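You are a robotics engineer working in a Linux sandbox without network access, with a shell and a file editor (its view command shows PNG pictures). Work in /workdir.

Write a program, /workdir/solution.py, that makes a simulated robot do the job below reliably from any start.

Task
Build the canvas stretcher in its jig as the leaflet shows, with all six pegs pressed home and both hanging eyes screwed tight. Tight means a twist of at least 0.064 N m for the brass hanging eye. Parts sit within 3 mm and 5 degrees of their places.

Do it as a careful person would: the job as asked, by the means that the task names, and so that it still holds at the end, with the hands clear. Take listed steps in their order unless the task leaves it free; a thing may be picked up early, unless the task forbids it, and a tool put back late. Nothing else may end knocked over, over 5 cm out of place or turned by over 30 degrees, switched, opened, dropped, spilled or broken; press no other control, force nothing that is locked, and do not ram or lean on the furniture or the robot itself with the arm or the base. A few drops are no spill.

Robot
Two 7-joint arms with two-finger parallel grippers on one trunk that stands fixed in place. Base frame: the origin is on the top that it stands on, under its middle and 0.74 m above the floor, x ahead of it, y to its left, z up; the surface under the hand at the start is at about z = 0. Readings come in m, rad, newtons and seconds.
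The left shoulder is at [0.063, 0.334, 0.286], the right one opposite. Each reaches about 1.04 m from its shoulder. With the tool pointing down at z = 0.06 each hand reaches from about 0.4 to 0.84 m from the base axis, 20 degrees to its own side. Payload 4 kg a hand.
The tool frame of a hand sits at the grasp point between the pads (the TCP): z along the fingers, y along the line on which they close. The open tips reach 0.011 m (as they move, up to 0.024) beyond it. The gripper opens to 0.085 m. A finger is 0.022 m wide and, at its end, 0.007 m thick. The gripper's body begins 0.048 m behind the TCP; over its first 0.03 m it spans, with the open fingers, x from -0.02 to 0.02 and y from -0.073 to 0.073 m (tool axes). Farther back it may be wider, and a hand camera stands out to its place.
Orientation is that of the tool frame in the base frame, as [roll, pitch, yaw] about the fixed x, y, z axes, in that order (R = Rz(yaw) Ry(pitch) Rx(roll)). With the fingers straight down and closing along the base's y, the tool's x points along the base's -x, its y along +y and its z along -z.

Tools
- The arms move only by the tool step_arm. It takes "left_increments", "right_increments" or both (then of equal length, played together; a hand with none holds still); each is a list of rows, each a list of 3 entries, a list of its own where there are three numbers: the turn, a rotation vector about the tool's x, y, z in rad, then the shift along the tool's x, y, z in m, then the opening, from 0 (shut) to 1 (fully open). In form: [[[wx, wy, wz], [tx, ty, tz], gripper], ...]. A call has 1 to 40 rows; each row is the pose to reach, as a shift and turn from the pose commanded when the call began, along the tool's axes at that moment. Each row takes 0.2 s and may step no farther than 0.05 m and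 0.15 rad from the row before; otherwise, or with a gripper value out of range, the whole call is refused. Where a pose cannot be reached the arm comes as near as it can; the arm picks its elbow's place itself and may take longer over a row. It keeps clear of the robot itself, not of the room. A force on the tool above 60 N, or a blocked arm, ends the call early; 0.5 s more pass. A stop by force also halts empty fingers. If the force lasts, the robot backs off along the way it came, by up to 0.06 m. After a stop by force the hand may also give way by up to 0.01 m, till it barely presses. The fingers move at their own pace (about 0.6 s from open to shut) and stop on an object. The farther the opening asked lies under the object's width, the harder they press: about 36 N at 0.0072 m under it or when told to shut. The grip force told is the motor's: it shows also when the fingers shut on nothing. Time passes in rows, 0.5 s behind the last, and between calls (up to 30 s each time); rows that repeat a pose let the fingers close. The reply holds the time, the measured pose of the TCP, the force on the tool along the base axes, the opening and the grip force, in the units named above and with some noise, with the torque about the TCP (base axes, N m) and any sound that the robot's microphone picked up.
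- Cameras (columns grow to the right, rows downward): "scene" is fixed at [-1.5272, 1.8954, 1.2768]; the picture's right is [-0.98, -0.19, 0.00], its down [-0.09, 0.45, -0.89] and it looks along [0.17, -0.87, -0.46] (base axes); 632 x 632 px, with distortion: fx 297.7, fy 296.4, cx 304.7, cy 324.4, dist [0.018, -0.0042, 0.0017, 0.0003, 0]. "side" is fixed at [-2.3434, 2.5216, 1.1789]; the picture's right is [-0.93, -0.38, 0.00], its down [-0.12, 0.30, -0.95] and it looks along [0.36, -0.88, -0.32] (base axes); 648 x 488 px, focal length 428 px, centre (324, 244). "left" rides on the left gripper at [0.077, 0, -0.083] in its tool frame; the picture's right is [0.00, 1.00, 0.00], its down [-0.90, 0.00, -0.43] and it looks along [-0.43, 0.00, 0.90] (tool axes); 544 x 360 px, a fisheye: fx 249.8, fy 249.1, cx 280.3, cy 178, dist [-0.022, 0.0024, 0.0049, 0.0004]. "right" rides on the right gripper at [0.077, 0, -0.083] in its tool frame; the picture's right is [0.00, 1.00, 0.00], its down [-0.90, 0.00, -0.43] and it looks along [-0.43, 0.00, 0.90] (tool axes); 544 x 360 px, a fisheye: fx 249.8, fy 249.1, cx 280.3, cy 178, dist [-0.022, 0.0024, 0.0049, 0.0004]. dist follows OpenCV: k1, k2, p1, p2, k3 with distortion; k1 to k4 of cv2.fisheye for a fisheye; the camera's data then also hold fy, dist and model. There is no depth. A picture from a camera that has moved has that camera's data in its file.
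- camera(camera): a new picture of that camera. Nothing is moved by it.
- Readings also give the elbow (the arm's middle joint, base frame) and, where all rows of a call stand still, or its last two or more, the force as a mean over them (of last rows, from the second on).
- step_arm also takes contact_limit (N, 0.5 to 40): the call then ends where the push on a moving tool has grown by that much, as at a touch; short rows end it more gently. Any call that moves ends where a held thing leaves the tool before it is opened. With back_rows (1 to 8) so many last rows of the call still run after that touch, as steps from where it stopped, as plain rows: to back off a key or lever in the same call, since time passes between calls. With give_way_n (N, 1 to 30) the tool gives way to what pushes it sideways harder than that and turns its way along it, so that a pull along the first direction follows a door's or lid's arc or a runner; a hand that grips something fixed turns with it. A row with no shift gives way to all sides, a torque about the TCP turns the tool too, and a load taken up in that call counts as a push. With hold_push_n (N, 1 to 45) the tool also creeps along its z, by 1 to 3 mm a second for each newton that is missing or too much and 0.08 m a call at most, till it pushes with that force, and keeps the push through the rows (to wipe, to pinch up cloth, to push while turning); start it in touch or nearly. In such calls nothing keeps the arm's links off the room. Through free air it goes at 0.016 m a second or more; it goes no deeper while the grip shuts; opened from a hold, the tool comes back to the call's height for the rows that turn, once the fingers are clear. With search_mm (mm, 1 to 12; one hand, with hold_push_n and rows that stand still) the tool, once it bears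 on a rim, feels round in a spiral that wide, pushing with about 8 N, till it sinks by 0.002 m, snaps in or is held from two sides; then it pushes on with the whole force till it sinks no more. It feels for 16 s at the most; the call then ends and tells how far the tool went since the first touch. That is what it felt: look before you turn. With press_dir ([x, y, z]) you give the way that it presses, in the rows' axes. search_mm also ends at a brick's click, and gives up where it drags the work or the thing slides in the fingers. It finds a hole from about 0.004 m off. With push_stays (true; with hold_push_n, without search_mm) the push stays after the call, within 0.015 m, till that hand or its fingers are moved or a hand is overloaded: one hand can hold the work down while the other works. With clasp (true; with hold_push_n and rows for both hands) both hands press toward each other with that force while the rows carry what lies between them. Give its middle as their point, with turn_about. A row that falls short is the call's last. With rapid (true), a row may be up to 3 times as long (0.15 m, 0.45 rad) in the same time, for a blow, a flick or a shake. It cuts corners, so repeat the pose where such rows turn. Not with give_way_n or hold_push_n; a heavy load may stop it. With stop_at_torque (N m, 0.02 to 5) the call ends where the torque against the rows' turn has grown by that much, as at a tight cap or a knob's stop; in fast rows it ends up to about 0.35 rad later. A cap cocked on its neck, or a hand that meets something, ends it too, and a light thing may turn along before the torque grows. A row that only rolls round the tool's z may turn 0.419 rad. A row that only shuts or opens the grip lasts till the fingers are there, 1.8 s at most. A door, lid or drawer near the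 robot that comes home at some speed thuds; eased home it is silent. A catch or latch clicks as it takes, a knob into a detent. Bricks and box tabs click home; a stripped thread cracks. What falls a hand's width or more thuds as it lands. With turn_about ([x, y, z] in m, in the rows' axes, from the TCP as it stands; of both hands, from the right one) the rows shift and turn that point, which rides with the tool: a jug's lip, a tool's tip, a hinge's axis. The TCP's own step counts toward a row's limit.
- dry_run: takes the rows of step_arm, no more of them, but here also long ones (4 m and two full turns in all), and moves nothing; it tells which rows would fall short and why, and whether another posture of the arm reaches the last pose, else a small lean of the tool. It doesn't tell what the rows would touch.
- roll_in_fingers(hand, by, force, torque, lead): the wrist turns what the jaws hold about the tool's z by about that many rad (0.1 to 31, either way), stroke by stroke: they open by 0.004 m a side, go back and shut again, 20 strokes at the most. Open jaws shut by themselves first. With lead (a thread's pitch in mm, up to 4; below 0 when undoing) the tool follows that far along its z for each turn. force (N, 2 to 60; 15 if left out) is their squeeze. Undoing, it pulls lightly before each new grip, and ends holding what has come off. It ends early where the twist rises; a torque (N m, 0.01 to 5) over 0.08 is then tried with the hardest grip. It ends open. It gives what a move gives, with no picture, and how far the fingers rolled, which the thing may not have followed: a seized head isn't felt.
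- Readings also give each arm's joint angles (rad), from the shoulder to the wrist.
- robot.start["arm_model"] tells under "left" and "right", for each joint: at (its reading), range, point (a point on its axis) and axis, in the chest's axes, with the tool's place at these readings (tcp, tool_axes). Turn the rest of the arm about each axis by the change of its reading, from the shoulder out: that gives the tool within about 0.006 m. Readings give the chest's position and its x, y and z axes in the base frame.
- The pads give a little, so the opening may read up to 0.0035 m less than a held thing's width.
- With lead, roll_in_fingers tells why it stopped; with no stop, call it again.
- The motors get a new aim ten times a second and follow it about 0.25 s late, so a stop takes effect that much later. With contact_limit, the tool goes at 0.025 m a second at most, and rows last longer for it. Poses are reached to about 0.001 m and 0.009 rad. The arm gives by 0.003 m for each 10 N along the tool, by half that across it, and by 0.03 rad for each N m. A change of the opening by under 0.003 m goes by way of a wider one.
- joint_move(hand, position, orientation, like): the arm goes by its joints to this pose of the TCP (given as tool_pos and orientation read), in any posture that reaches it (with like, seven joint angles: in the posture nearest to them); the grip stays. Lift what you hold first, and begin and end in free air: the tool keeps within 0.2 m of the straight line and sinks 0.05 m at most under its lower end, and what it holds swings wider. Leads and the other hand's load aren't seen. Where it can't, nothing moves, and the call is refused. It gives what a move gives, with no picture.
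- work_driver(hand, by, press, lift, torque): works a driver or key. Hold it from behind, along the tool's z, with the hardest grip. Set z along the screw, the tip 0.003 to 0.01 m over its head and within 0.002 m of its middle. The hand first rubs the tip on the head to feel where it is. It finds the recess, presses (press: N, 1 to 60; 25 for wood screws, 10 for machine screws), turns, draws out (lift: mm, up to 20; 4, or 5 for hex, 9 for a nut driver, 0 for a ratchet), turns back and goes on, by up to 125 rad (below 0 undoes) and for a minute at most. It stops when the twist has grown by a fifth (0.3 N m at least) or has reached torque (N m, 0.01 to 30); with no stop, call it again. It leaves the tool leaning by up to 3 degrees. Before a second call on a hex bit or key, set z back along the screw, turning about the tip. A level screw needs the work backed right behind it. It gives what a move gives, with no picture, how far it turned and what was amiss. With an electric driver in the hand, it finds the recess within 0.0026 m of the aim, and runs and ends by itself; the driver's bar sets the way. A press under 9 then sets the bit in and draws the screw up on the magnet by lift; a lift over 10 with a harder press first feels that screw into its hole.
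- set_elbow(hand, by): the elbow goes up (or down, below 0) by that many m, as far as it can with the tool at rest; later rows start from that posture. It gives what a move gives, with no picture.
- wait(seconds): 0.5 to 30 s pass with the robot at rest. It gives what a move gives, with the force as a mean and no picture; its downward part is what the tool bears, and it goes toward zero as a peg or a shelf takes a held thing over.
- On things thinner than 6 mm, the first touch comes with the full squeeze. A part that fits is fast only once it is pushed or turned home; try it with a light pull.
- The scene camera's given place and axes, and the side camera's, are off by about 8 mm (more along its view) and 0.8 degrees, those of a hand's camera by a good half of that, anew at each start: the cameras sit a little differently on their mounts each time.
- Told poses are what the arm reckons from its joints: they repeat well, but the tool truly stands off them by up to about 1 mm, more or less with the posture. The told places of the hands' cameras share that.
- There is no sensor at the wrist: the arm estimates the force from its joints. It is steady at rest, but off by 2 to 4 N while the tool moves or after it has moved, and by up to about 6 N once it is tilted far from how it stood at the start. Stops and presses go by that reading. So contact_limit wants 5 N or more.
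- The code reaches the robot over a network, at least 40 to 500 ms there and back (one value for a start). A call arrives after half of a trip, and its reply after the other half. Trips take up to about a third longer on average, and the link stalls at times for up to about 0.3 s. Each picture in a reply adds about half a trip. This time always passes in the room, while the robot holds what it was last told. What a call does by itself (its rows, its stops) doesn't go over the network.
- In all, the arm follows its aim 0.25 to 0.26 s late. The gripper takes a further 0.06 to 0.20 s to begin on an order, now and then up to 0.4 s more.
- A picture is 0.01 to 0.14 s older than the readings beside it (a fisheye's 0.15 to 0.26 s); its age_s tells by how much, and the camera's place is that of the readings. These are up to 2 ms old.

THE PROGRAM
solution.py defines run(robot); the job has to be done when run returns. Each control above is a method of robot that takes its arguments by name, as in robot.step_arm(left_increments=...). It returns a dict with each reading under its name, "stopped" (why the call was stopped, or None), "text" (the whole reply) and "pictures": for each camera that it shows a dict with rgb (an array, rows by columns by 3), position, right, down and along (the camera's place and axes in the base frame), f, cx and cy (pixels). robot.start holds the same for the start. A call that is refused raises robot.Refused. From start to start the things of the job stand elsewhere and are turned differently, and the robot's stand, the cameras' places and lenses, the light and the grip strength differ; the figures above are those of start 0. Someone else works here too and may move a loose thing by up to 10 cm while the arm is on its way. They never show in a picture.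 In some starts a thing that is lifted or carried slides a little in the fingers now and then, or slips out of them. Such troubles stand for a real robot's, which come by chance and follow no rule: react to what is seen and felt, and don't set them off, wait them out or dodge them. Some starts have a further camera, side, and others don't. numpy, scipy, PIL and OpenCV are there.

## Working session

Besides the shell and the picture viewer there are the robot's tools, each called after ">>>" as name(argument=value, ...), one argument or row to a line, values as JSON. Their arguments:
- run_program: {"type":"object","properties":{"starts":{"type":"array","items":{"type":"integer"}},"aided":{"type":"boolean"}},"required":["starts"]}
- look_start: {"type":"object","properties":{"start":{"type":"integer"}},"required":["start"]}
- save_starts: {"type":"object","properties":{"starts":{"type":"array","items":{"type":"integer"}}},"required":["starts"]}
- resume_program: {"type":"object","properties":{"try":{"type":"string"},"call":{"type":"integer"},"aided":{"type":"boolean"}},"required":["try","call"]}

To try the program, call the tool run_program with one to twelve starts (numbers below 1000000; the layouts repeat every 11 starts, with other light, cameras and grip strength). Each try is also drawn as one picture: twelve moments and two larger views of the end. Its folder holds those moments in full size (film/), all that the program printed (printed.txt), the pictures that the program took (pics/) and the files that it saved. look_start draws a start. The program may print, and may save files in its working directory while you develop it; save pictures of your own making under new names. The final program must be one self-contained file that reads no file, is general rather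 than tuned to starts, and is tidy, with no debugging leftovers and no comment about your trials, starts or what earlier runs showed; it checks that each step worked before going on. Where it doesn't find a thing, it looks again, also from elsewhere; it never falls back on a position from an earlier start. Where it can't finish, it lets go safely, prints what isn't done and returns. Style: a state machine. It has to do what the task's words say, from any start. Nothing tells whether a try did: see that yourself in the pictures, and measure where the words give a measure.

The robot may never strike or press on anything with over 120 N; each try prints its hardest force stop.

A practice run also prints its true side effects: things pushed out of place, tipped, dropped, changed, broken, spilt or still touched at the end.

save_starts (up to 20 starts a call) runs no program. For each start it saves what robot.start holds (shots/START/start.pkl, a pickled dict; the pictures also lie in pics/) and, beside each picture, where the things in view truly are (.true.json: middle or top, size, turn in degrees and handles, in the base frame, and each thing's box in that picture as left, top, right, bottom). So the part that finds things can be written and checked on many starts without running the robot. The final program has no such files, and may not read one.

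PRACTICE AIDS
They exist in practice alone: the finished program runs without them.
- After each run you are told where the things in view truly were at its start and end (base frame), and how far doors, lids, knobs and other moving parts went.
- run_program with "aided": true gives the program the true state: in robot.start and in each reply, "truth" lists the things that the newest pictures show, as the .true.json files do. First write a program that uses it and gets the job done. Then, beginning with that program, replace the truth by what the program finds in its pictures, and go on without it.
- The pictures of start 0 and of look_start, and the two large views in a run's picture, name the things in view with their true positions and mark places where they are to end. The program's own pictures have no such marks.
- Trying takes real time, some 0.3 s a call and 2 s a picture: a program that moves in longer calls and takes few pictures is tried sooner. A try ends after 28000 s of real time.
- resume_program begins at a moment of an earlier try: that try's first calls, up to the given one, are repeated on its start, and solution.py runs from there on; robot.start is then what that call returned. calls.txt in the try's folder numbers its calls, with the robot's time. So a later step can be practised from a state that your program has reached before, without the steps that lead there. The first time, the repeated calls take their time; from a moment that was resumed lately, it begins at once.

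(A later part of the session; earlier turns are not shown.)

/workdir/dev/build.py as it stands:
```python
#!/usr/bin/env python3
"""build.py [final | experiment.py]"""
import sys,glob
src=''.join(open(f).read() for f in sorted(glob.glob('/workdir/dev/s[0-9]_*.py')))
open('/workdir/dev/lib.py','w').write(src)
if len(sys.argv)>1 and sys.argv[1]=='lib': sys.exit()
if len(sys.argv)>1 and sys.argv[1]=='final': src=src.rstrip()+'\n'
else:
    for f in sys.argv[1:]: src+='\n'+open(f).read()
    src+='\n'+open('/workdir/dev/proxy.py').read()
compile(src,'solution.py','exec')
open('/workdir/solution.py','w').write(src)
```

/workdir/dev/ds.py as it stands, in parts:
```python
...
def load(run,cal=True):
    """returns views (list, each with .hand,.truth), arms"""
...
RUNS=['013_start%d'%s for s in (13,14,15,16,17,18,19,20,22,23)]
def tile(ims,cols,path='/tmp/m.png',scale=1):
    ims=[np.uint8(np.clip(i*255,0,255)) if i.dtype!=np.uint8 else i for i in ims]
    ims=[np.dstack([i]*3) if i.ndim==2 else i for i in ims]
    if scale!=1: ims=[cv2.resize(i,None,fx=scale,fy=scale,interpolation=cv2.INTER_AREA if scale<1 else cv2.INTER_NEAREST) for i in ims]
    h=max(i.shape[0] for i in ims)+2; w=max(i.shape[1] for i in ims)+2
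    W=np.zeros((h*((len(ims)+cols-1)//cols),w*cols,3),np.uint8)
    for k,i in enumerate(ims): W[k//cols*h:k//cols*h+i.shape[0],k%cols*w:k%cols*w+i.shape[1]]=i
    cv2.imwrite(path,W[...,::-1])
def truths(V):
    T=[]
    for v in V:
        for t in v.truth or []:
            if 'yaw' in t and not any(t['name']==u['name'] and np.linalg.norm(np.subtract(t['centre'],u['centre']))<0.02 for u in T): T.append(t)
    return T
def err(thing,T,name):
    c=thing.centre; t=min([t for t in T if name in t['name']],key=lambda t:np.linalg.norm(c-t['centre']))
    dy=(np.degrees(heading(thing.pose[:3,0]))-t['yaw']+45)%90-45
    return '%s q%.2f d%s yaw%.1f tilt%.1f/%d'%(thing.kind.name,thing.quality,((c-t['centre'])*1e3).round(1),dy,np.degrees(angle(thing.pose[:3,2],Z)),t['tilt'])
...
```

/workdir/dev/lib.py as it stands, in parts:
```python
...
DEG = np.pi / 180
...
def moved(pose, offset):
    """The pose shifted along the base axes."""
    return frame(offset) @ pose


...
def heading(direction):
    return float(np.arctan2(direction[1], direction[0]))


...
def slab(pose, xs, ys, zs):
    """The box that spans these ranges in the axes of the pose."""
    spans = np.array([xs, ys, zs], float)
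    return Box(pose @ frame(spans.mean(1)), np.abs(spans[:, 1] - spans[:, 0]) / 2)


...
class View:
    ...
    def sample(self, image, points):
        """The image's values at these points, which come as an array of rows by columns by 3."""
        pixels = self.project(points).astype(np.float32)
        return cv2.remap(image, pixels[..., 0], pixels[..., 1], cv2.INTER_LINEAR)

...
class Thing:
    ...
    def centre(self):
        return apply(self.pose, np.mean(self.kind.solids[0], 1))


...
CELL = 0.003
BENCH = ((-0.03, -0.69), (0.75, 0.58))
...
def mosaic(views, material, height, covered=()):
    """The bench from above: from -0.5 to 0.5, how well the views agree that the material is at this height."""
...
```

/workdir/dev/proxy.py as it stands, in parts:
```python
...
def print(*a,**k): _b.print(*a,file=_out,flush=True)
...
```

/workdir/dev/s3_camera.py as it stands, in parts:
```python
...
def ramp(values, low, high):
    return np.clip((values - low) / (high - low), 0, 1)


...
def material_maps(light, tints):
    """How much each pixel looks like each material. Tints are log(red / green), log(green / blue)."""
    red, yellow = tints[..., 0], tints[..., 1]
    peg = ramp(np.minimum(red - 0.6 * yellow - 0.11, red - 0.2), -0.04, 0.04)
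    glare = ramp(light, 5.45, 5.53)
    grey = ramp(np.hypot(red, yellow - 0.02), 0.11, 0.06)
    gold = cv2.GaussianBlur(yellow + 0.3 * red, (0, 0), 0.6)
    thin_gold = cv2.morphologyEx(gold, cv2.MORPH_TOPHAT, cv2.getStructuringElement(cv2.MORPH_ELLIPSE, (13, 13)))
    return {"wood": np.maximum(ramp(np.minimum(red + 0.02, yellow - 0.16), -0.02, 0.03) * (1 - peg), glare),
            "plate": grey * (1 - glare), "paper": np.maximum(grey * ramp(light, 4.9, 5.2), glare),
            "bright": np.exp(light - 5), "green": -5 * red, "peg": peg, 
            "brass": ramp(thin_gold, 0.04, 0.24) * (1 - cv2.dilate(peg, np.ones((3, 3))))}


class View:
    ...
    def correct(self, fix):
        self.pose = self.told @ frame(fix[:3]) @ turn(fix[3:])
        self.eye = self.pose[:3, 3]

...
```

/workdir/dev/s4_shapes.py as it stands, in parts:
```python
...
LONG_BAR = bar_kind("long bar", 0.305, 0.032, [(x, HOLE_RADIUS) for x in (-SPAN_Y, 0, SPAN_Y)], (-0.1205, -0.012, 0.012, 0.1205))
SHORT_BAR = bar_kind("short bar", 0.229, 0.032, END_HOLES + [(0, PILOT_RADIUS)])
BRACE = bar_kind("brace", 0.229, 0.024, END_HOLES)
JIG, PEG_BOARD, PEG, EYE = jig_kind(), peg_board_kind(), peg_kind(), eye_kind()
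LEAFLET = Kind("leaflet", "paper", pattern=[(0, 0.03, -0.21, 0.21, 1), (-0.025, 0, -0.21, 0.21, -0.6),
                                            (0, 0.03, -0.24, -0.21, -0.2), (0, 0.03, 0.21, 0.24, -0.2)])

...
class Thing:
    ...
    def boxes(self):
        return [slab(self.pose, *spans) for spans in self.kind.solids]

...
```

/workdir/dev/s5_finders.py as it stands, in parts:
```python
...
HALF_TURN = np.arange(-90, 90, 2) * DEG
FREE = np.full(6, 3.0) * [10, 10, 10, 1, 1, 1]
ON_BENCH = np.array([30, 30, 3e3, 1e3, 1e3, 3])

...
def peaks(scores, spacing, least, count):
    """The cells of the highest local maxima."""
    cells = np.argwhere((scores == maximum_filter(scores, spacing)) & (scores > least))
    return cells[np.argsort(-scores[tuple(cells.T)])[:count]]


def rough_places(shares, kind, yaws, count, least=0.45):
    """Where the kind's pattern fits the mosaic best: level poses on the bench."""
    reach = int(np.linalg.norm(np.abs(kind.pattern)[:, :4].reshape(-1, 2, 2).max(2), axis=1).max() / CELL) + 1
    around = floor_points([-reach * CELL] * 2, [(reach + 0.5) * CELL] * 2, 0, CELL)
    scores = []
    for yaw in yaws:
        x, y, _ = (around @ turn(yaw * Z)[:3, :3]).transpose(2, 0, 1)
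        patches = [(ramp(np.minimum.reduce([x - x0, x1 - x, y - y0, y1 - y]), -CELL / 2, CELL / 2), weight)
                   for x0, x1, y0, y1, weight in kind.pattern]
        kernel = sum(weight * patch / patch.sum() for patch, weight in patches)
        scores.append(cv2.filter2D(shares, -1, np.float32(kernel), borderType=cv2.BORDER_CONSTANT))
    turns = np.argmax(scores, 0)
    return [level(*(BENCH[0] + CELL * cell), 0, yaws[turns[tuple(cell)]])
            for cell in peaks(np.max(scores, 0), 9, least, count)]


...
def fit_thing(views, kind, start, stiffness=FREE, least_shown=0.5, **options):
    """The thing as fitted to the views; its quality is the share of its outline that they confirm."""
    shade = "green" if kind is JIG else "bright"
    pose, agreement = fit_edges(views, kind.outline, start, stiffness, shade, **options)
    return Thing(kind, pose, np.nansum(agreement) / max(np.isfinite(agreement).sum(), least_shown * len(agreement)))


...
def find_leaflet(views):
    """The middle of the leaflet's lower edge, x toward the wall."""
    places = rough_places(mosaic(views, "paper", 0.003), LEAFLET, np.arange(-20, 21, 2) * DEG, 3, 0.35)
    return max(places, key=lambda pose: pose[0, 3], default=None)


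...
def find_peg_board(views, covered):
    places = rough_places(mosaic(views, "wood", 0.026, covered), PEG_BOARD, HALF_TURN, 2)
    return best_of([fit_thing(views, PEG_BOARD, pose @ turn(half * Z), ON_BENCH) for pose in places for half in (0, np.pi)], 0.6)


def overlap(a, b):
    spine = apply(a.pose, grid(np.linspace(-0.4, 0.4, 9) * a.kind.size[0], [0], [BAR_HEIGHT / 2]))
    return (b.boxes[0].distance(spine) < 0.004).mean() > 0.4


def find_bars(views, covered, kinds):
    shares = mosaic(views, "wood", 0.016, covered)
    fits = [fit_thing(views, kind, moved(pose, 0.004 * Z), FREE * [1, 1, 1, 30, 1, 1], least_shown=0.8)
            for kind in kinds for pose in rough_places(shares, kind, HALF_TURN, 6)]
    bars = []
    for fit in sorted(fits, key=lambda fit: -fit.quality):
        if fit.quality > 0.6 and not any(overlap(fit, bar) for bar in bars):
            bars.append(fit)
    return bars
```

```bash
cd /workdir && cat dev/xbase.py dev/x1.py dev/x2.py; cat /tmp/t1.py /tmp/t4.py; ls runs; ls /tmp/*.pkl; cat dev/py
```

```text
DOWN=frame(axes=np.diag([-1.,1,-1]))
def tool(p,yaw=0,pitch=0): return frame(p)@turn(yaw*Z)@turn(pitch*Y)@DOWN
class E:
    def __init__(s,robot):
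        s.robot=robot; rd=dict(robot.start); s.A={h:Arm(robot,h,rd) for h in('left','right')}
        s.boxes=[slab(level(0.4965,-0.06,0)@turn(30.5*DEG*Y),(0,0.2),(-0.21,0.21),(0,0.31)),slab(level(.303,-.06,0),(-.132,.132),(-.17,.17),(0,.035)),
           slab(np.eye(4),(0.48,1),(-2,2),(0.62,0.7)),slab(np.eye(4),(0.71,1),(-2,2),(0,1))]
    def planner(s,h,load=None): return Planner(s.A[h],s.A['left' if h=='right' else 'right'],s.boxes,s.A[h].gap,load)
    def to(s,h,starts,ends=None,load=None):
        P=s.planner(h,load); starts=np.array(starts); ends=None if ends is None else np.array(ends)
        q,c=P.postures(starts,ends); i=c.argmin(); print('costs',c.round(1))
        assert np.isfinite(c[i]); s.A[h].travel(P,q[i],starts[i]); return i
    def park(s,h): s.to(h,[tool([0.25,0.55 if h=='left' else -0.62,0.2],y) for y in np.arange(-3,3,0.5)])
    def shot(s,h,name=None):
        r=s.robot.camera(camera=h)
        for t in r.get('truth',[]):
            if name and name in t['name']: print('   truth',t['name'],t['centre'],t['yaw'],t['tilt'])
def run(robot):
    e=E(robot); D=np.radians
    def bar(h,c,z0,yaw,L,w,off,t,tyaw,dz=0.004):
        a=e.A[h]; B=level(*c,z0,yaw)
        G=[B@turn(k*Z)@tool([off,0,dz+tip_reach(w)]) for k in (0,np.pi)]
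        a.set_gap(w+0.018)
        i=e.to(h,[moved(g,0.05*Z) for g in G],G); a.settle(G[i]); a.set_gap(0); a.go(moved(G[i],0.05*Z))
        held=inverse(G[i])@B
        load=np.c_[apply(held,grid(np.linspace(-L/2,L/2,12),[0],[0.009])),np.full(12,0.018)]
        G=[level(*t,0.017,tyaw+k)@inverse(held) for k in (0,np.pi)]
        i=e.to(h,[moved(g,0.045*Z) for g in G],G,load); g=G[i]; print('goal',g[:3,3].round(4))
        a.settle(moved(g,0.012*Z)); print(rotvec_of((a.pose@inverse(g))[:3,:3]).round(4)); e.shot(h)
        a.go(moved(a.aim,-0.018*Z),step=0.002,contact_limit=6)
        if a.pose[2,3]>g[2,3]+0.002: a.go(a.aim,rest=2,hold_push_n=10,search_mm=3)
        a.set_gap(w+0.012); a.go(moved(g,0.08*Z)); e.shot(h,'bar')
    h='left'
    bar(h,(0.3,0.3),0.006,D(1),.305,0.032,0.025,(0.303-0.0985,-0.06),D(-90))
    bar(h,(0.496,0.398),0.0,D(-9),.305,0.032,0.025,(0.303+0.0985,-0.06),D(-90))
    bar(h,(0.303,0.172),0.006,D(1),.229,0.024,0.0,(0.303,-0.06),D(0))
    e.park(h)
    h='right'
    bar(h,(0.303,-0.288),0.006,0,.229,0.032,0.03,(0.303,-0.06+0.1365),0)
    bar(h,(0.303,-0.35),0.006,0,.229,0.032,0.03,(0.303,-0.06-0.1365),0)
    e.A[h].set_gap(0.085); e.to(h,[tool([0.33,-0.06,0.2],y,0.43) for y in (0,np.pi)]); e.shot(h,'r')
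def grasp_pose(point,axis,tilt,gap,flip=False,corner=None):
    """lying part: axis toward tip; tool leans back by tilt; low corner at point"""
    y=unit(np.cross(Z,axis)); z=-Z*np.cos(tilt)+unit(axis*[1,1,0])*np.sin(tilt)
    T=along([0,0,0],z,-y if flip else y)
    c=apply(T,[[s*0.011,0,tip_reach(gap)] for s in(-1,1)]); c=c[c[:,2].argmin()]
    return moved(T,point-c)
def run(robot):
    e=E(robot); D=np.radians; h='right'; a=e.A[h]; TOP=0.035
    def insert(held,xy,depth,load=None):
        G=[level(*xy,TOP,k)@inverse(held) for k in np.arange(0,6.2,0.5)]
        i=e.to(h,[moved(g,0.025*Z) for g in G],G); g=G[i]; print('goal',g[:3,3].round(4))
        a.settle(moved(g,0.002*Z)); e.shot(h,'peg' if depth>0.0135 or depth<0.007 else 'eye')
        a.go(moved(a.aim,-(depth+0.002)*Z),step=0.002,contact_limit=6); print('depth',g[2,3]-a.pose[2,3])
        return g
    a.set_gap(0.035)
    # upright peg, tilted grasp
    P=level(0.439,-0.48,0)
    G=[frame([0.439,-0.48,0.023])@tool([0,0,0],y,s*0.6)@frame([0,0,-0.019]) for y,s in ((1.57,1),(-1.57,-1),(1.57,-1),(-1.57,1))]
    i=e.to(h,[g@frame([0,0,-0.05]) for g in G],G); a.settle(G[i]); a.set_gap(0); a.go(moved(G[i],0.05*Z))
    g=insert(inverse(G[i])@P,(0.4015,-0.06),0.010); a.set_gap(0.03); a.go(a.aim@frame([0,0,-0.04])); e.shot(h,'peg')
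    a.set_gap(0); G=[tool([0.4015,-0.06,TOP+0.0285+0.024],y) for y in (0,1.57,3.14,-1.57)]
    i=e.to(h,[moved(g,0.02*Z) for g in G],G); a.go(moved(G[i],-0.02*Z),step=0.002,contact_limit=6); print('depth',G[i][2,3]-a.pose[2,3])
    for k in range(8):
        a.go(moved(a.aim,-0.0015*Z),rest=3); print('depth',G[i][2,3]-a.pose[2,3])
    a.go(moved(G[i],0.04*Z)); a.set_gap(0.035); e.shot(h,'peg')
    # eye
    ax=unit([-np.sin(D(12)),-np.cos(D(12)),0]); ax3=unit(ax+Z*np.tan(D(7))); ring=np.array([0.477,-0.406,0.004])-0.008*ax3
    Ey=along(ring+0.027*ax3,-ax3,np.cross(Z,ax))
    G=[grasp_pose(ring*[1,1,0]+[0,0,0.0003],ax,D(48),0.022,f) for f in (0,1)]
    i=e.to(h,[g@frame([0,0,-0.05]) for g in G],G); e.shot(h); a.go(moved(G[i],0.004*Z)); a.settle(G[i]); a.set_gap(0); print('gripped'); a.go(moved(G[i],0.05*Z)); e.shot(h,'eye')
    g=insert(inverse(G[i])@Ey,(0.303,-0.1965),0.008); e.shot(h,'eye')
    a.set_gap(0.035); a.go(a.aim@frame([0,0,-0.04])); e.shot(h,'eye')
from ds import *
for run in RUNS:
    V,arms=load(run,False); F={}
    for h in('left','right'):
        vs=[v for v in V if v.hand==h and not v.start]; t=time.time()
        f=calibrate(vs[:6],np.zeros(6)); F[h]=f
        print(run,h,(f[:3]*1e3).round(1),np.degrees(f[3:]).round(2),round(time.time()-t,1),end=' | ')
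        if h=='right':
            for v in vs: v.correct(f)
            g=calibrate(vs[4:18],f); print(((g-f)[:3]*1e3).round(1),np.degrees((g-f)[3:]).round(2),end='')
        print()
    pickle.dump(F,open(f'/tmp/fix_{run}.pkl','wb'))
tile([np.uint8(v.rgb*(0.5+0.5*v.free[...,None])+(1-v.free[...,None])*[0,0,90]) for v in V[:12]],4,scale=0.6)
from ds import *
ims=[]
for run in RUNS:
    V,arms=load(run); S=V[:14]; T=truths(S); t0=time.time()
    for v in S[:2]: v.correct(np.zeros(6))
    lf0=find_leaflet(S[:2])
    for v in S[:2]: v.correct(arms[v.hand].camera_fix)
    lf=find_leaflet(S); t=[t for t in T if 'leaflet' in t['name']][0]
    print(run,'leaflet',[None if l is None else ((l[:2,3]-t['centre'][:2]+[0.0965,0])*1e3).round() for l in (lf0,lf)],round(time.time()-t0,1))
    for h in('left','right'):
        j=find_jig([v for v in S if v.hand==h]); print('  ',h,j and err(j,T,'jig'),round(time.time()-t0,1))
    cov=[slab(lf,(0,.3),(-.22,.22),(0,.3))]
    pb=find_peg_board(S,cov); print('  ',pb and (pb.quality.round(2),apply(pb.pose,[0.01,0.065,0]).round(4),np.degrees(heading(pb.pose[:3,0])).round(1)),round(time.time()-t0,1))
    B=find_bars(S,cov+(pb.boxes[:1] if pb else []),[LONG_BAR,SHORT_BAR,BRACE])
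    if len(B)!=5:
      for b in B: print('  ',err(b,T,b.kind.name[:5]))
    print('   bars',len(B),np.round([b.quality for b in B],2),round(time.time()-t0,1))
    ims.append(np.dstack([mosaic(S,'peg',0.012)+.5,2*(mosaic(S,'brass',0.006)+.5),0*mosaic(S,'brass',0.006)])[:,:230])
tile(ims,5,scale=1.3)
002_start0
003_start0
003_start10
003_start6
004_start0
005_start0
006_start0
007_start0
008_start0
009_start0
010_start0
011_start0
012_start0
013_start13
013_start14
013_start15
013_start16
013_start17
013_start18
013_start19
013_start20
013_start21
013_start22
013_start23
014_start18
/tmp/fix_013_start13.pkl
/tmp/fix_013_start14.pkl
/tmp/fix_013_start15.pkl
/tmp/fix_013_start16.pkl
/tmp/fix_013_start17.pkl
/tmp/fix_013_start18.pkl
/tmp/fix_013_start19.pkl
/tmp/fix_013_start20.pkl
/tmp/fix_013_start22.pkl
/tmp/fix_013_start23.pkl
/tmp/fx4.pkl
#!/bin/bash
rm -f /tmp/m.png; PYTHONPATH=/workdir/dev:$PYTHONPATH exec python3 "$@"
```

View /workdir/start0/pics/000_left.png

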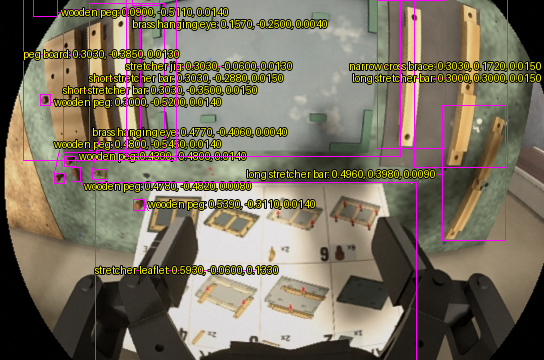

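View /workdir/start0/pics/000_right.png

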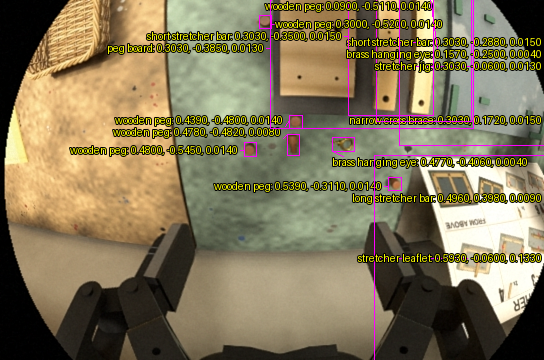

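```bash
cd /workdir && cat > /tmp/lay.py <<'E'
import json,glob,numpy as np
for s in range(11):
    T=[]
    for f in glob.glob(f'/workdir/shots/{s}/pics/*.true.json')+glob.glob(f'/workdir/shots/{s+11}/pics/*.true.json')*0:
        J=json.load(open(f)); J=J if isinstance(J,list) else J.get('things',J)
        for t in J:
            if 'centre' in t and not any(t['name']==u['name'] and np.linalg.norm(np.subtract(t['centre'],u['centre']))<0.005 for u in T): T.append(t)
    print('--',s)
    for key in ('jig','peg board','long','brace','short','wooden peg','eye'):
        print('  ',key,' '.join('(%d,%d,%d y%d t%d)'%(*np.round(np.array(t['centre'])*1e3),t.get('yaw',0),t.get('tilt',0)) for t in T if key in t['name']))
E
python3 /tmp/lay.py; ls shots
```

```text
-- 0
   jig (303,-60,13 y-90 t0)
   peg board (303,-385,13 y-90 t0)
   long (300,300,15 y1 t0) (496,398,9 y171 t0)
   brace (303,172,15 y1 t0)
   short (303,-288,15 y0 t0) (303,-350,15 y0 t0)
   wooden peg (90,-511,14 y125 t0) (300,-520,14 y-136 t0) (539,-311,14 y165 t0) (439,-480,14 y-91 t0) (478,-482,8 y97 t90) (480,-545,14 y-2 t0)
   eye (477,-406,4 y168 t97) (157,-250,4 y-17 t97)
-- 1
   jig (353,-60,13 y-90 t0)
   peg board (353,-385,13 y-90 t0)
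   long (319,349,15 y25 t0) (339,252,15 y6 t0)
   brace (221,170,15 y-172 t0)
   short (353,-288,15 y0 t0) (353,-350,15 y0 t0)
   wooden peg (459,-608,14 y-57 t0) (374,-395,24 y110 t1) (362,-571,14 y-78 t0) (170,-558,14 y-53 t0) (183,-392,14 y118 t0) (490,-453,14 y-103 t0)
   eye (483,-513,8 y117 t105) (489,-282,6 y119 t76)
-- 2
   jig (353,-60,13 y-90 t0)
   peg board (353,-385,13 y-90 t0)
   long (400,398,9 y1 t0) (348,234,15 y2 t0)
   brace (386,192,15 y-179 t0)
   short (353,-288,15 y0 t0) (353,-350,15 y0 t0)
   wooden peg (377,-528,7 y160 t77) (477,-394,20 y-73 t0) (179,-215,14 y-106 t0) (150,-317,14 y-95 t0) (414,-577,14 y127 t0) (521,-470,14 y-74 t0)
   eye (308,-475,28 y102 t5) (482,-251,5 y110 t86)
-- 3
   jig (353,-60,13 y-90 t0)
   peg board (353,-385,13 y-90 t0)
   long (400,423,12 y-17 t3) (428,274,15 y2 t0)
   brace (430,210,15 y2 t0)
   short (353,-288,15 y0 t0) (330,-353,15 y-173 t0)
   wooden peg (624,-383,14 y-143 t0) (568,-436,14 y114 t0) (335,-597,14 y-145 t0) (466,-456,20 y-63 t0) (518,-153,14 y75 t0) (467,-360,20 y7 t0)
   eye (216,-478,5 y-167 t85) (489,-496,6 y-95 t75)
-- 4
   jig (353,-60,13 y-90 t0)
   peg board (353,-385,13 y-90 t0)
   long (430,322,15 y175 t0) (360,237,15 y0 t0)
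   brace (360,173,15 y0 t0)
   short (353,-288,15 y0 t0) (353,-350,15 y0 t0)
   wooden peg (616,-341,14 y-134 t0) (373,-565,14 y-95 t0) (165,-318,14 y144 t0) (253,-518,14 y-116 t0) (418,-565,14 y9 t0) (325,-389,20 y-25 t0)
   eye (519,-472,4 y-91 t97) (453,-518,6 y-75 t94)
-- 5
   jig (303,-60,13 y-90 t0)
   peg board (303,-385,13 y-90 t0)
   long (360,420,14 y-32 t3) (362,301,15 y-6 t0)
   brace (225,216,15 y-8 t0)
   short (303,-288,15 y0 t0) (303,-350,15 y0 t0)
   wooden peg (204,-519,14 y-60 t0) (254,-507,23 y-75 t10) (456,-488,8 y-82 t90) (440,-423,14 y80 t0) (400,-594,14 y100 t0) (195,-392,20 y-60 t0)
   eye (174,-262,8 y-93 t90) (421,-311,10 y-77 t97)
-- 6
   jig (353,-60,13 y-90 t0)
   peg board (353,-385,13 y-90 t0)
   long (328,403,12 y-23 t3) (315,242,15 y-3 t0)
   brace (312,178,15 y-3 t0)
   short (353,-288,15 y0 t0) (353,-350,15 y0 t0)
   wooden peg (521,-343,14 y-137 t0) (433,-546,14 y92 t0) (174,-211,14 y-35 t0) (274,-536,14 y-38 t180) (516,-301,14 y132 t0) (328,-537,8 y-177 t90)
   eye (221,-507,9 y-12 t113) (517,-142,4 y159 t97)
-- 7
   jig (353,-60,13 y-90 t0)
   peg board (353,-385,13 y-90 t0)
   long (367,319,15 y-7 t0) (359,256,15 y-7 t0)
   brace (351,192,15 y-7 t0)
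   short (353,-288,15 y0 t0) (340,-345,15 y0 t0)
   wooden peg (150,-324,14 y-129 t0) (351,-550,14 y-3 t0) (164,-224,14 y175 t0) (151,-414,8 y-74 t90) (648,-333,14 y-170 t0) (400,-586,14 y91 t0)
   eye (457,-392,10 y79 t97) (236,-542,4 y-135 t97)
-- 8
   jig (303,-60,13 y-90 t0)
   peg board (303,-385,13 y-90 t0)
   long (361,314,15 y9 t0) (309,234,15 y-3 t0)
   brace (306,170,15 y-3 t0)
   short (303,-288,15 y0 t0) (303,-350,15 y0 t0)
   wooden peg (458,-311,14 y-60 t0) (297,-390,20 y173 t0) (359,-548,14 y25 t180) (541,-439,14 y-114 t0) (166,-409,10 y-99 t99) (493,-381,14 y82 t0)
   eye (123,-465,4 y163 t97) (136,-336,4 y-175 t97)
-- 9
   jig (353,-60,13 y-90 t0)
   peg board (353,-385,13 y-90 t0)
   long (313,403,13 y46 t2) (353,250,15 y4 t0)
   brace (293,182,15 y-174 t0)
   short (353,-288,15 y0 t0) (353,-350,15 y0 t0)
   wooden peg (215,-369,14 y47 t0) (242,-547,14 y20 t180) (567,-354,14 y30 t0) (303,-575,14 y-116 t0) (181,-439,14 y40 t0) (644,-375,14 y-4 t0)
   eye (202,-316,4 y-104 t97) (310,-518,5 y77 t87)
-- 10
   jig (303,-60,13 y-90 t0)
   peg board (322,-375,13 y-88 t0)
   long (347,410,14 y-22 t4) (375,289,15 y1 t0)
   brace (471,245,15 y-2 t0)
   short (319,-278,15 y2 t0) (321,-340,15 y2 t0)
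   wooden peg (76,-240,14 y25 t0) (430,-391,23 y-41 t10) (284,-519,8 y169 t90) (536,-406,14 y33 t0) (391,-557,14 y32 t0) (147,-288,14 y126 t0)
   eye (176,-460,4 y-95 t97) (205,-556,4 y142 t97)
0
1
10
11
12
2
3
4
5
6
7
8
9
```

```bash
cd /workdir && cat > /tmp/t5.py <<'E'
from ds import *
ims=[]
for run in RUNS:
    V,arms=load(run,False); S=V[:2]; T=truths(V[:14])
    t=[t for t in T if 'leaflet' in t['name']][0]
    m=mosaic(S,'paper',0.003)+.5; im=np.dstack([m,mosaic(S,'wood',0.003)+.5,mosaic(S,'plate',0.003)+.5])
    c=(np.array(t['centre'][:2])-[0.0965,0]-BENCH[0])/CELL
    im[int(c[0]),int(c[1])-70:int(c[1])+70:5]=(0,1,1)
    ims.append(im[60:,60:360])
tile(ims,4,scale=1)
E
dev/py /tmp/t5.py
```

```text
(no output)
```

View /tmp/m.png

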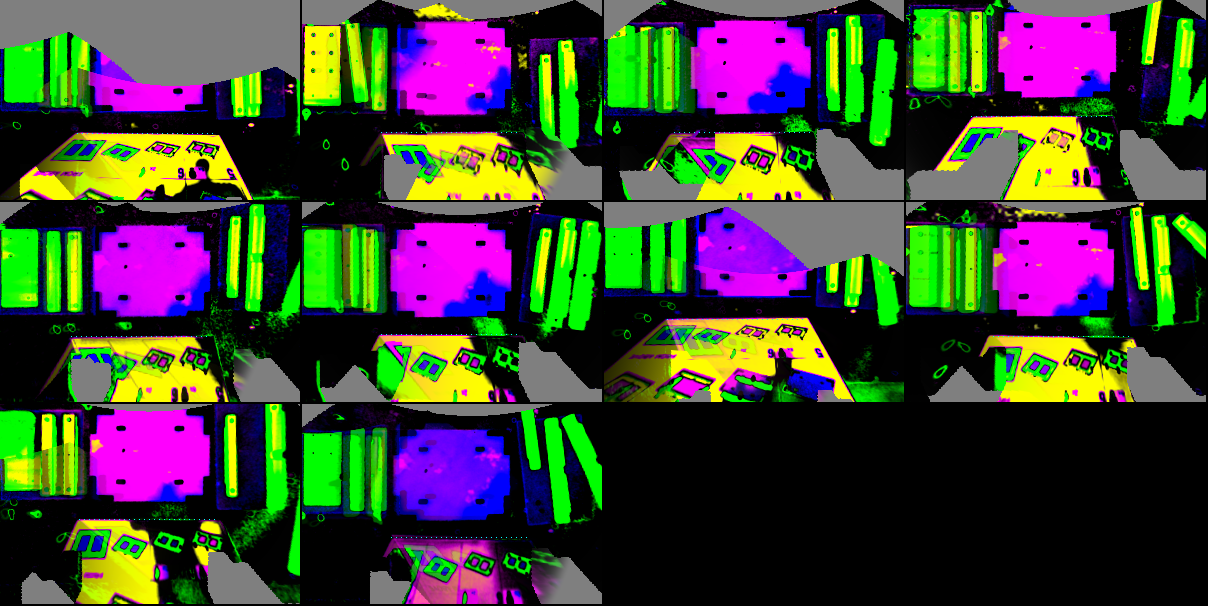

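```bash
cd /workdir && cat > /tmp/t5.py <<'E'
from ds import *
ims=[]
for run in RUNS:
    V,arms=load(run,False); S=[v for v in V[:2] if v.hand=='left']; T=truths(V[:14]); v=S[0]
    t=[t for t in T if 'leaflet' in t['name']][0]
    c=np.array(t['centre'])*[1,1,0]-[0.0965,0,0]
    P=np.array([[c+[dx,y,max(0,dx)*1.7] for y in np.linspace(-.19,.19,8)] for dx in (-0.015,0.006)])
    logs=np.log(cv2.GaussianBlur(v.rgb.astype(np.float32),(0,0),1)+8); ti=-np.diff(logs)-arms['left'].cast
    print(run); print(v.sample(v.light,P).round(1)); print((100*v.sample(ti[...,0].copy(),P)).round()); print((100*v.sample(ti[...,1].copy(),P)).round())
    ims.append(v.rgb)
tile(ims,4,scale=.6)
E
dev/py /tmp/t5.py
```

```text
013_start13
[[5.4 5.3 5.3 5.4 5.3 5.2 5.3 5.2]
 [5.6 5.6 5.6 5.6 5.6 5.6 5.6 5.5]]
[[-7. -6. -2. -7. -4. -5. -6. -5.]
 [-1. -1. -1. -1. -1. -1. -1.  1.]]
[[13. 12. 12. 13. 11. 12. 13. 13.]
 [-3. -3. -2. -3. -2.  1.  2.  5.]]
013_start14
[[5.4 5.2 5.2 5.4 5.3 5.3 5.  4.6]
 [5.5 5.5 4.4 5.5 5.6 5.6 5.5 5.3]]
[[-7. -6. -5. -6. -5. -6. -4. -4.]
 [-2. -1.  8. -1. -1. -1.  2.  9.]]
[[13. 13. 12. 13. 13. 14. 16. 18.]
 [-0.  1. 12.  0. -1. -1.  6.  9.]]
013_start15
[[5.2 5.3 5.1 5.3 5.3 5.1 3.9 3.9]
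 [5.5 5.  5.6 5.6 5.6 5.5 4.9 4.8]]
[[-6. -6. -5. -6. -6. -6. -2. -0.]
 [ 5.  5.  4.  4.  4.  6.  9. 10.]]
[[13. 12. 12. 13. 13. 14. 22. 22.]
 [ 4.  5.  1.  2.  2.  6. 11. 12.]]
013_start16
[[5.3 5.4 5.3 5.4 5.4 4.7 4.4 4.4]
 [5.6 5.6 5.6 5.6 5.6 5.6 5.1 4.9]]
[[-6. -6. -5. -6. -6. -3. -2. -2.]
 [-3. -3. -3. -4. -4. -4.  8.  9.]]
[[12. 13. 13. 13. 13. 18. 18. 21.]
 [ 0. -1. -2. -4. -4. -1. 11. 12.]]
013_start17
[[4.8 5.2 5.1 5.2 5.3 5.2 5.1 4.4]
 [5.6 5.6 5.6 5.5 5.5 5.6 5.6 5.2]]
[[-3. -7. -6. -7. -7. -6. -5. -3.]
 [ 1.  1.  2.  3.  3.  2.  1.  9.]]
[[13. 13. 14. 13. 13. 13. 13. 16.]
 [ 3.  4.  5.  5.  5.  5.  4. 10.]]
013_start18
[[5.3 5.2 5.4 5.4 5.2 4.3 4.  4.9]
 [5.6 5.6 5.6 5.6 5.5 4.8 4.7 5.2]]
[[-6. -5. -6. -6. -5. -1.  4. -7.]
 [ 3.  3.  3.  4.  4. 10. 11.  8.]]
[[13. 13. 13. 14. 13. 23. 29. 16.]
 [ 2.  2.  3.  3.  3. 13. 15. 10.]]
013_start19
[[5.3 5.3 5.2 5.3 5.3 5.3 5.2 5.2]
 [5.6 5.6 5.6 5.6 5.6 5.6 5.6 5.6]]
[[-5. -7. -5. -6. -6. -5. -6. -6.]
 [-0. -0. -0. -0. -0. -0. -0. -0.]]
[[12. 13. 12. 13. 13. 12. 12. 13.]
 [ 3.  3.  3.  3.  3.  3.  3.  3.]]
013_start20
[[5.3 5.3 5.4 5.4 5.1 4.5 4.4 4.9]
 [5.6 5.6 5.6 5.6 5.6 5.3 5.2 5.5]]
[[-6. -5. -6. -6. -6. -2. -3. -7.]
 [ 3.  3.  4.  3.  3.  8.  9.  7.]]
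[[12. 12. 12. 13. 14. 20. 21. 16.]
 [ 1.  1.  3.  2.  4. 11. 12.  9.]]
013_start22
[[5.4 5.2 5.4 4.9 4.4 4.4 4.9 5.2]
 [5.6 5.6 5.6 5.2 5.  4.9 5.1 5.5]]
[[-6. -5. -6. -6. -3. -3. -6. -6.]
 [ 5.  5.  5.  8.  9.  9.  8.  7.]]
[[13. 12. 13. 17. 17. 19. 16. 13.]
 [ 3.  3.  3. 10. 11. 12. 11.  8.]]
013_start23
[[5.1 4.8 5.1 5.1 4.9 4.6 4.3 4.4]
 [5.4 5.4 5.4 5.4 5.4 5.3 4.9 4.9]]
[[-6. -5. -6. -6. -6. -6. -5. -7.]
 [ 6.  7.  6.  7.  6.  6.  7.  7.]]
[[12. 14. 13. 13. 13. 14. 15. 16.]
 [ 7.  8.  7.  7.  8.  8. 10. 11.]]
```

View /tmp/m.png

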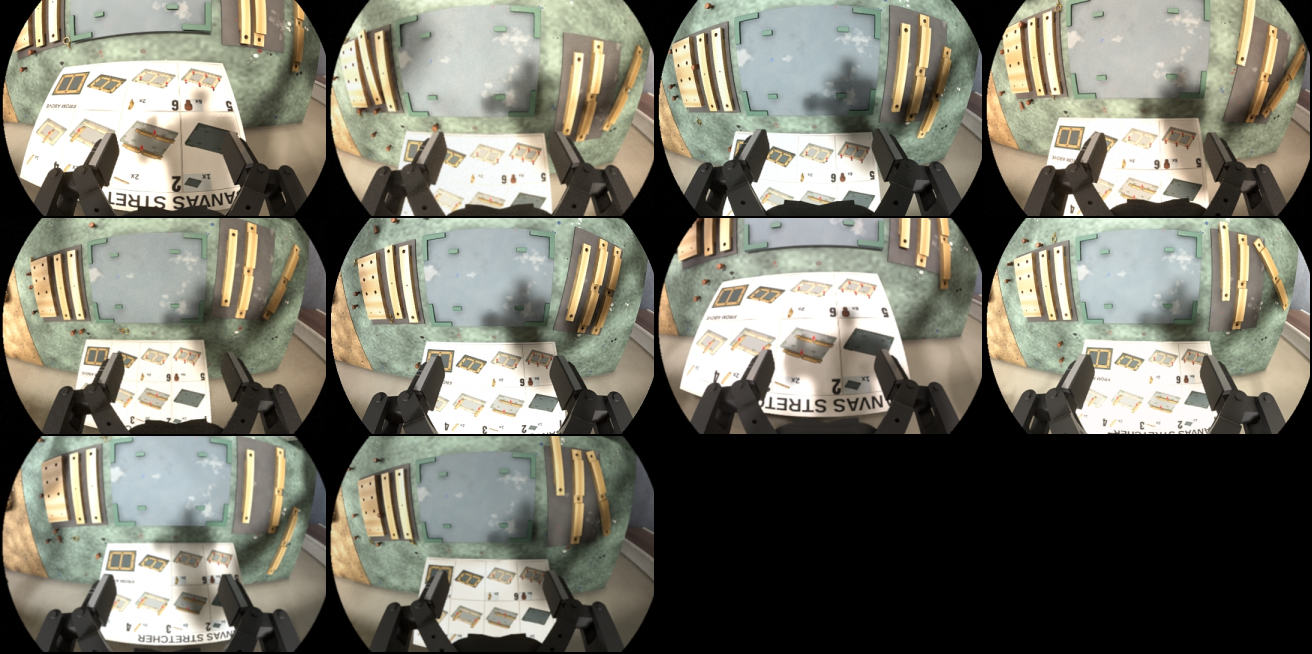

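```bash
cd /workdir && python3 - <<'E'
import re
p='dev/s3_camera.py'; s=open(p).read()
s=s.replace('''"paper": np.maximum(grey * ramp(light, 4.9, 5.2), glare),''','''"paper": ramp(red - yellow, -0.13, -0.07) * ramp(light, 4.3, 4.7),''')
open(p,'w').write(s)
p='dev/s4_shapes.py'; s=open(p).read()
s=s.replace('''pattern=[(0, 0.03, -0.21, 0.21, 1), (-0.025, 0, -0.21, 0.21, -0.6),
                                            (0, 0.03, -0.24, -0.21, -0.2), (0, 0.03, 0.21, 0.24, -0.2)])''','''pattern=[(0, 0.018, -0.21, 0.21, 1), (-0.025, 0, -0.24, 0.24, -1),
                                            (0, 0.009, -0.24, -0.21, -0.1), (0, 0.009, 0.21, 0.24, -0.1)])''')
open(p,'w').write(s)
p='dev/s5_finders.py'; s=open(p).read()
s=s.replace('''    places = rough_places(mosaic(views, "paper", 0.003), LEAFLET, np.arange(-20, 21, 2) * DEG, 3, 0.35)
    return max(places, key=lambda pose: pose[0, 3], default=None)''','''    places = rough_places(mosaic(views, "paper", 0.003), LEAFLET, np.arange(-20, 21, 2) * DEG, 2, 0.5)
    return max(places, key=lambda pose: pose[0, 3], default=None)''')
i=s.index('def find_bars')
s=s[:i]+'''def find_bars(views, covered, kinds):
    """The bars of these kinds that lie about, the best fitted first."""
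    shares = mosaic(views, "wood", 0.016, covered)
    bars = []
    for kind in kinds:
        for pose in rough_places(shares, kind, HALF_TURN, 20):
            rough = Thing(kind, moved(pose, 0.004 * Z))
            if not any(bar.quality > 0.93 and overlap(rough, bar) for bar in bars):
                bars.append(fit_thing(views, kind, rough.pose, LYING, least_shown=0.8))
    found = []
    for bar in sorted(bars, key=lambda bar: -bar.quality):
        if bar.quality > 0.65 and not any(overlap(bar, other) for other in found):
            found.append(bar)
    return found
'''
s=s.replace("ON_BENCH = np","LYING = FREE * [1, 1, 1, 30, 1, 1]\nON_BENCH = np")
open(p,'w').write(s)
E
cat > /tmp/t4.py <<'E'
from ds import *
for run in RUNS:
    V,arms=load(run); S=V[:14]; T=truths(S); t0=time.time()
    for v in S[:2]: v.correct(np.zeros(6))
    lf0=find_leaflet(S[:2])
    for v in S[:2]: v.correct(arms[v.hand].camera_fix)
    lf=find_leaflet(S); t=[t for t in T if 'leaflet' in t['name']][0]
    print(run,'leaflet',[None if l is None else (((l[:2,3]-t['centre'][:2]+[0.0965,0])*1e3).round(),round(np.degrees(heading(l[:3,0])))) for l in (lf0,lf)],round(time.time()-t0,1))
    cov=[slab(lf,(0,.3),(-.22,.22),(0,.3))]
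    pb=find_peg_board(S,cov)
    B=find_bars(S,cov+(pb.boxes[:1] if pb else []),[LONG_BAR,SHORT_BAR,BRACE])
    if sorted(b.kind.name[0] for b in B)!=list('bllss'):
      for b in B: print('  ',err(b,T,b.kind.name[:5]))
    print('   bars',len(B),np.round([b.quality for b in B],2),round(time.time()-t0,1))
E
dev/py /tmp/t4.py
```

```text
013_start13 leaflet [(array([ 0., 12.]), -2), (array([0., 3.]), -2)] 0.5
   bars 5 [0.99 0.99 0.99 0.98 0.97] 3.6
013_start14 leaflet [(array([2., 0.]), 2), (array([ 2., -3.]), 0)] 0.4
   bars 5 [1.   1.   0.98 0.98 0.97] 3.3
013_start15 leaflet [(array([  3., -33.]), 4), (array([0., 0.]), 0)] 0.4
   bars 5 [1.   1.   1.   0.98 0.98] 3.4
013_start16 leaflet [(array([-0.,  5.]), 0), (array([197., 476.]), 0)] 0.4
   long bar q1.00 d[-0.8  1.2  0.8] yaw0.3 tilt0.9/0
   short bar q0.99 d[ 0.6 -0.6 -0.4] yaw0.0 tilt0.1/0
   long bar q0.97 d[-0.7  1.6  0.6] yaw-0.1 tilt1.9/3
   bars 3 [1.   0.99 0.97] 3.2
013_start17 leaflet [(array([-2.,  6.]), 0), (array([ 1., -3.]), 2)] 0.4
   bars 5 [0.99 0.98 0.95 0.91 0.91] 3.3
013_start18 leaflet [(array([ 2., -9.]), 0), (array([2., 0.]), 0)] 0.4
   long bar q0.97 d[ 0.3 -2.9  1.8] yaw-0.6 tilt0.6/0
   long bar q0.94 d[ 0.7 -2.   1.7] yaw-0.5 tilt0.3/0
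   short bar q0.77 d[-0.   0.1  2.5] yaw0.9 tilt1.0/0
   short bar q0.76 d[-0.   0.5  1.3] yaw0.3 tilt0.7/0
   bars 4 [0.97 0.94 0.77 0.76] 3.5
013_start19 leaflet [(array([194., 405.]), 2), (array([197., 417.]), 2)] 0.4
   bars 5 [0.99 0.99 0.99 0.97 0.97] 3.3
013_start20 leaflet [(array([2., 5.]), -2), (array([-1., -1.]), 0)] 0.4
   bars 5 [1.   0.99 0.99 0.91 0.91] 3.4
013_start22 leaflet [(array([ 193., -465.]), 2), (array([199., 468.]), 0)] 0.4
   bars 5 [1.   0.99 0.98 0.95 0.94] 3.1
013_start23 leaflet [(array([3., 2.]), -2), (array([0., 2.]), -2)] 0.4
   long bar q0.99 d[0.4 2.  0.7] yaw0.6 tilt0.2/0
   brace q0.97 d[0.1 1.7 0.1] yaw-0.3 tilt0.1/0
   long bar q0.96 d[0.1 2.2 0.5] yaw0.3 tilt0.5/0
   short bar q0.96 d[-0.3 -0.8 -0.8] yaw0.1 tilt0.2/0
   bars 4 [0.99 0.97 0.96 0.96] 3.2
```

```bash
cd /workdir && python3 - <<'E'
p='dev/s5_finders.py'; s=open(p).read()
s=s.replace('''np.arange(-20, 21, 2) * DEG, 2, 0.5)
    return max(places, key=lambda pose: pose[0, 3], default=None)''','''np.arange(-20, 21, 2) * DEG, 1, 0.5)
    return places[0] if places else None''')
open(p,'w').write(s)
E
cat > /tmp/t6.py <<'E'
from ds import *
ims=[]
for run in ['013_start18','013_start23']:
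    V,arms=load(run); S=V[:14]; T=truths(S); t0=time.time()
    lf=find_leaflet(S)
    cov=[slab(lf,(0,.3),(-.22,.22),(0,.3))]
    pb=find_peg_board(S,cov)
    sh=mosaic(S,'wood',0.016,cov+pb.boxes[:1]); im=np.dstack([sh+.5]*3)
    for kind in (SHORT_BAR,BRACE):
      for p in rough_places(sh,kind,HALF_TURN,20):
        c=((p[:2,3]-BENCH[0])/CELL).round().astype(int); im[c[0],c[1]]=(1,0,0)
        f=fit_thing(S,kind,moved(p,.004*Z),LYING,least_shown=.8)
        if f.quality>.45: print(kind.name,p[:2,3].round(3),round(np.degrees(heading(p[:3,0]))),f.quality.round(2),f.centre.round(3))
    ims.append(im); print()
tile(ims,2,scale=1.5)
E
dev/py /tmp/t6.py
```

```text
short bar [0.348 0.189] -8 0.53 [0.351 0.188 0.015]
short bar [ 0.339 -0.345] 0 0.77 [ 0.34  -0.345  0.018]
short bar [ 0.354 -0.288] 0 0.76 [ 0.353 -0.288  0.016]
short bar [0.318 0.258] -8 0.55 [0.322 0.258 0.014]
short bar [0.405 0.246] -8 0.55 [0.396 0.248 0.015]
short bar [0.324 0.324] -8 0.47 [0.331 0.322 0.015]
short bar [0.411 0.312] -8 0.47 [0.403 0.312 0.015]

short bar [0.216 0.171] 8 0.48 [0.221 0.171 0.015]
short bar [ 0.354 -0.351] 0 0.96 [ 0.353 -0.351  0.014]
short bar [0.297 0.249] 6 0.62 [0.302 0.25  0.012]
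short bar [0.384 0.258] 8 0.61 [0.375 0.258 0.014]
short bar [0.357 0.369] 28 0.54 [0.352 0.367 0.013]
brace [0.225 0.168] 10 0.97 [0.221 0.172 0.015]
```

View /tmp/m.png

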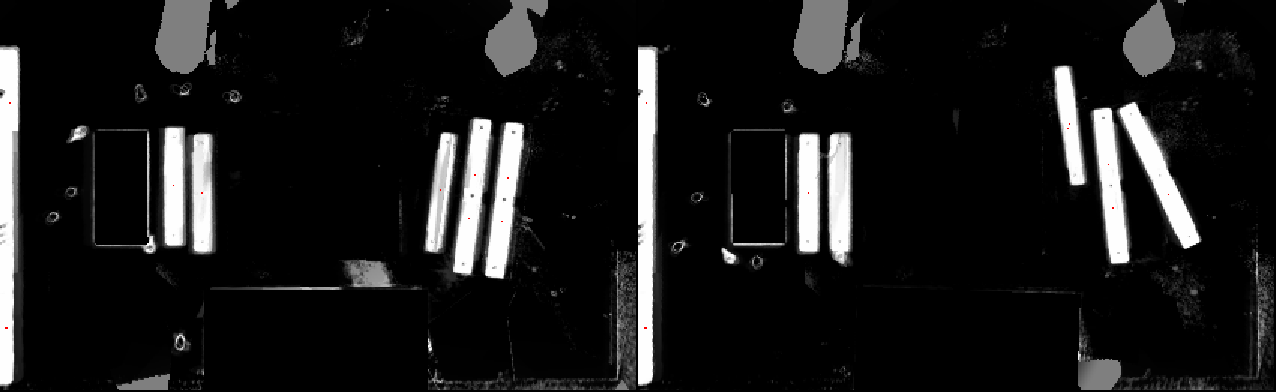

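```bash
cd /workdir && python3 - <<'E'
p='dev/s5_finders.py'; s=open(p).read()
s=s.replace('''    cells = np.argwhere((scores == maximum_filter(scores, spacing)) & (scores > least))
    return cells[np.argsort(-scores[tuple(cells.T)])[:count]]''','''    cells, kept = np.argwhere((scores == maximum_filter(scores, spacing)) & (scores > least)), []
    for cell in cells[np.argsort(-scores[tuple(cells.T)])]:
        if len(kept) < count and all(np.abs(cell - other).max() > spacing / 2 for other in kept):
            kept.append(cell)
    return kept''')
s=s.replace("borderType=cv2.BORDER_CONSTANT","borderType=cv2.BORDER_REPLICATE")
s=s.replace("rough_places(shares, kind, HALF_TURN, 20)","rough_places(shares, kind, HALF_TURN, 16, 0.6)")
open(p,'w').write(s)
E
dev/py /tmp/t4.py
```

```text
013_start13 leaflet [(array([ 0., 12.]), -2), (array([0., 3.]), -2)] 0.4
   bars 0 [] 2.9
013_start14 leaflet [(array([2., 0.]), 2), (array([ 2., -3.]), 0)] 0.4
   bars 0 [] 2.8
013_start15 leaflet [(array([  3., -33.]), 4), (array([0., 0.]), 0)] 0.4
   bars 0 [] 2.8
013_start16 leaflet [(array([-0.,  5.]), 0), (array([ 3., -1.]), 0)] 0.4
   bars 0 [] 2.9
013_start17 leaflet [(array([-2.,  6.]), 0), (array([ 1., -3.]), 2)] 0.4
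   bars 0 [] 3.0
013_start18 leaflet [(array([ 2., -9.]), 0), (array([2., 0.]), 0)] 0.4
   bars 0 [] 2.7
013_start19 leaflet [(array([-3.,  0.]), 0), (array([-0.,  0.]), 0)] 0.4
   bars 0 [] 3.2
013_start20 leaflet [(array([2., 5.]), -2), (array([-1., -1.]), 0)] 0.5
   bars 0 [] 3.0
013_start22 leaflet [(array([ 2., -3.]), 0), (array([2., 0.]), 0)] 0.4
   bars 0 [] 2.9
013_start23 leaflet [(array([3., 2.]), -2), (array([0., 2.]), -2)] 0.4
   bars 0 [] 2.9
```

```bash
cd /workdir && dev/py /tmp/t6.py; grep -n "def find_bars" -A16 dev/lib.py
```

```text
short bar [0.348 0.189] -8 0.53 [0.351 0.188 0.015]
short bar [ 0.339 -0.345] 0 0.77 [ 0.34  -0.345  0.018]
short bar [ 0.354 -0.288] 0 0.76 [ 0.353 -0.288  0.016]
short bar [0.318 0.258] -8 0.55 [0.322 0.258 0.014]
short bar [0.405 0.246] -8 0.55 [0.396 0.248 0.015]
short bar [0.324 0.324] -8 0.47 [0.331 0.322 0.015]
short bar [0.411 0.312] -8 0.47 [0.403 0.312 0.015]

short bar [0.216 0.171] 8 0.48 [0.221 0.171 0.015]
short bar [ 0.354 -0.351] 0 0.96 [ 0.353 -0.351  0.014]
short bar [0.297 0.249] 6 0.62 [0.302 0.25  0.012]
short bar [0.384 0.258] 8 0.61 [0.375 0.258 0.014]
short bar [0.357 0.369] 28 0.54 [0.352 0.367 0.013]
brace [0.225 0.168] 10 0.97 [0.221 0.172 0.015]

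939:def find_bars(views, covered, kinds):
940-    """The bars of these kinds that lie about, the best fitted first."""
941-    shares = mosaic(views, "wood", 0.016, covered)
942-    bars = []
943-    for kind in kinds:
944-        for pose in rough_places(shares, kind, HALF_TURN, 16, 0.6):
945-            rough = Thing(kind, moved(pose, 0.004 * Z))
946-            if not any(bar.quality > 0.93 and overlap(rough, bar) for bar in bars):
947-                bars.append(fit_thing(views, kind, rough.pose, LYING, least_shown=0.8))
948-    found = []
949-    for bar in sorted(bars, key=lambda bar: -bar.quality):
950-        if bar.quality > 0.65 and not any(overlap(bar, other) for other in found):
951-            found.append(bar)
952-    return found
```

```bash
cd /workdir && cat > /tmp/t7.py <<'E'
from ds import *
import lib
V,arms=load('013_start23'); S=V[:14]
lf=find_leaflet(S); cov=[slab(lf,(0,.3),(-.22,.22),(0,.3))]; pb=find_peg_board(S,cov)
sh=mosaic(S,'wood',0.016,cov+pb.boxes[:1])
op=lib.peaks
def pk(s,*a):
    r=op(s,*a); print([(tuple((BENCH[0]+CELL*c).round(2)),s[tuple(c)].round(2)) for c in r]); return r
lib.peaks=pk
lib.rough_places(sh,SHORT_BAR,HALF_TURN,16,0.2)
print(SHORT_BAR.pattern)
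E
dev/py /tmp/t7.py | sed 's/np.float64//g; s/np.float32//g'
```

```text
[(((0.22), (0.17)), (0.63)), (((0.35), (-0.35)), (0.5)), (((0.3), (0.25)), (0.48)), (((0.38), (0.26)), (0.47)), (((0.36), (0.37)), (0.45)), (((0.28), (0.33)), (0.45)), (((0.38), (-0.29)), (0.44)), (((0.35), (-0.29)), (0.42)), (((0.17), (-0.67)), (0.42)), (((0.62), (-0.68)), (0.42)), (((0.36), (0.26)), (0.34)), (((0.54), (-0.68)), (0.3)), (((0.57), (-0.68)), (0.29)), (((0.3), (-0.68)), (0.28)), (((0.47), (-0.68)), (0.28)), (((0.43), (-0.68)), (0.27))]
[(-0.1145, 0.1145, -0.016, 0.016, 1.0), (-0.1235, -0.1145, -0.016, 0.016, -0.15), (0.1145, 0.1235, -0.016, 0.016, -0.15), (-0.1145, 0.1145, -0.025, -0.016, -0.3), (-0.1145, 0.1145, 0.016, 0.025, -0.3)]
```

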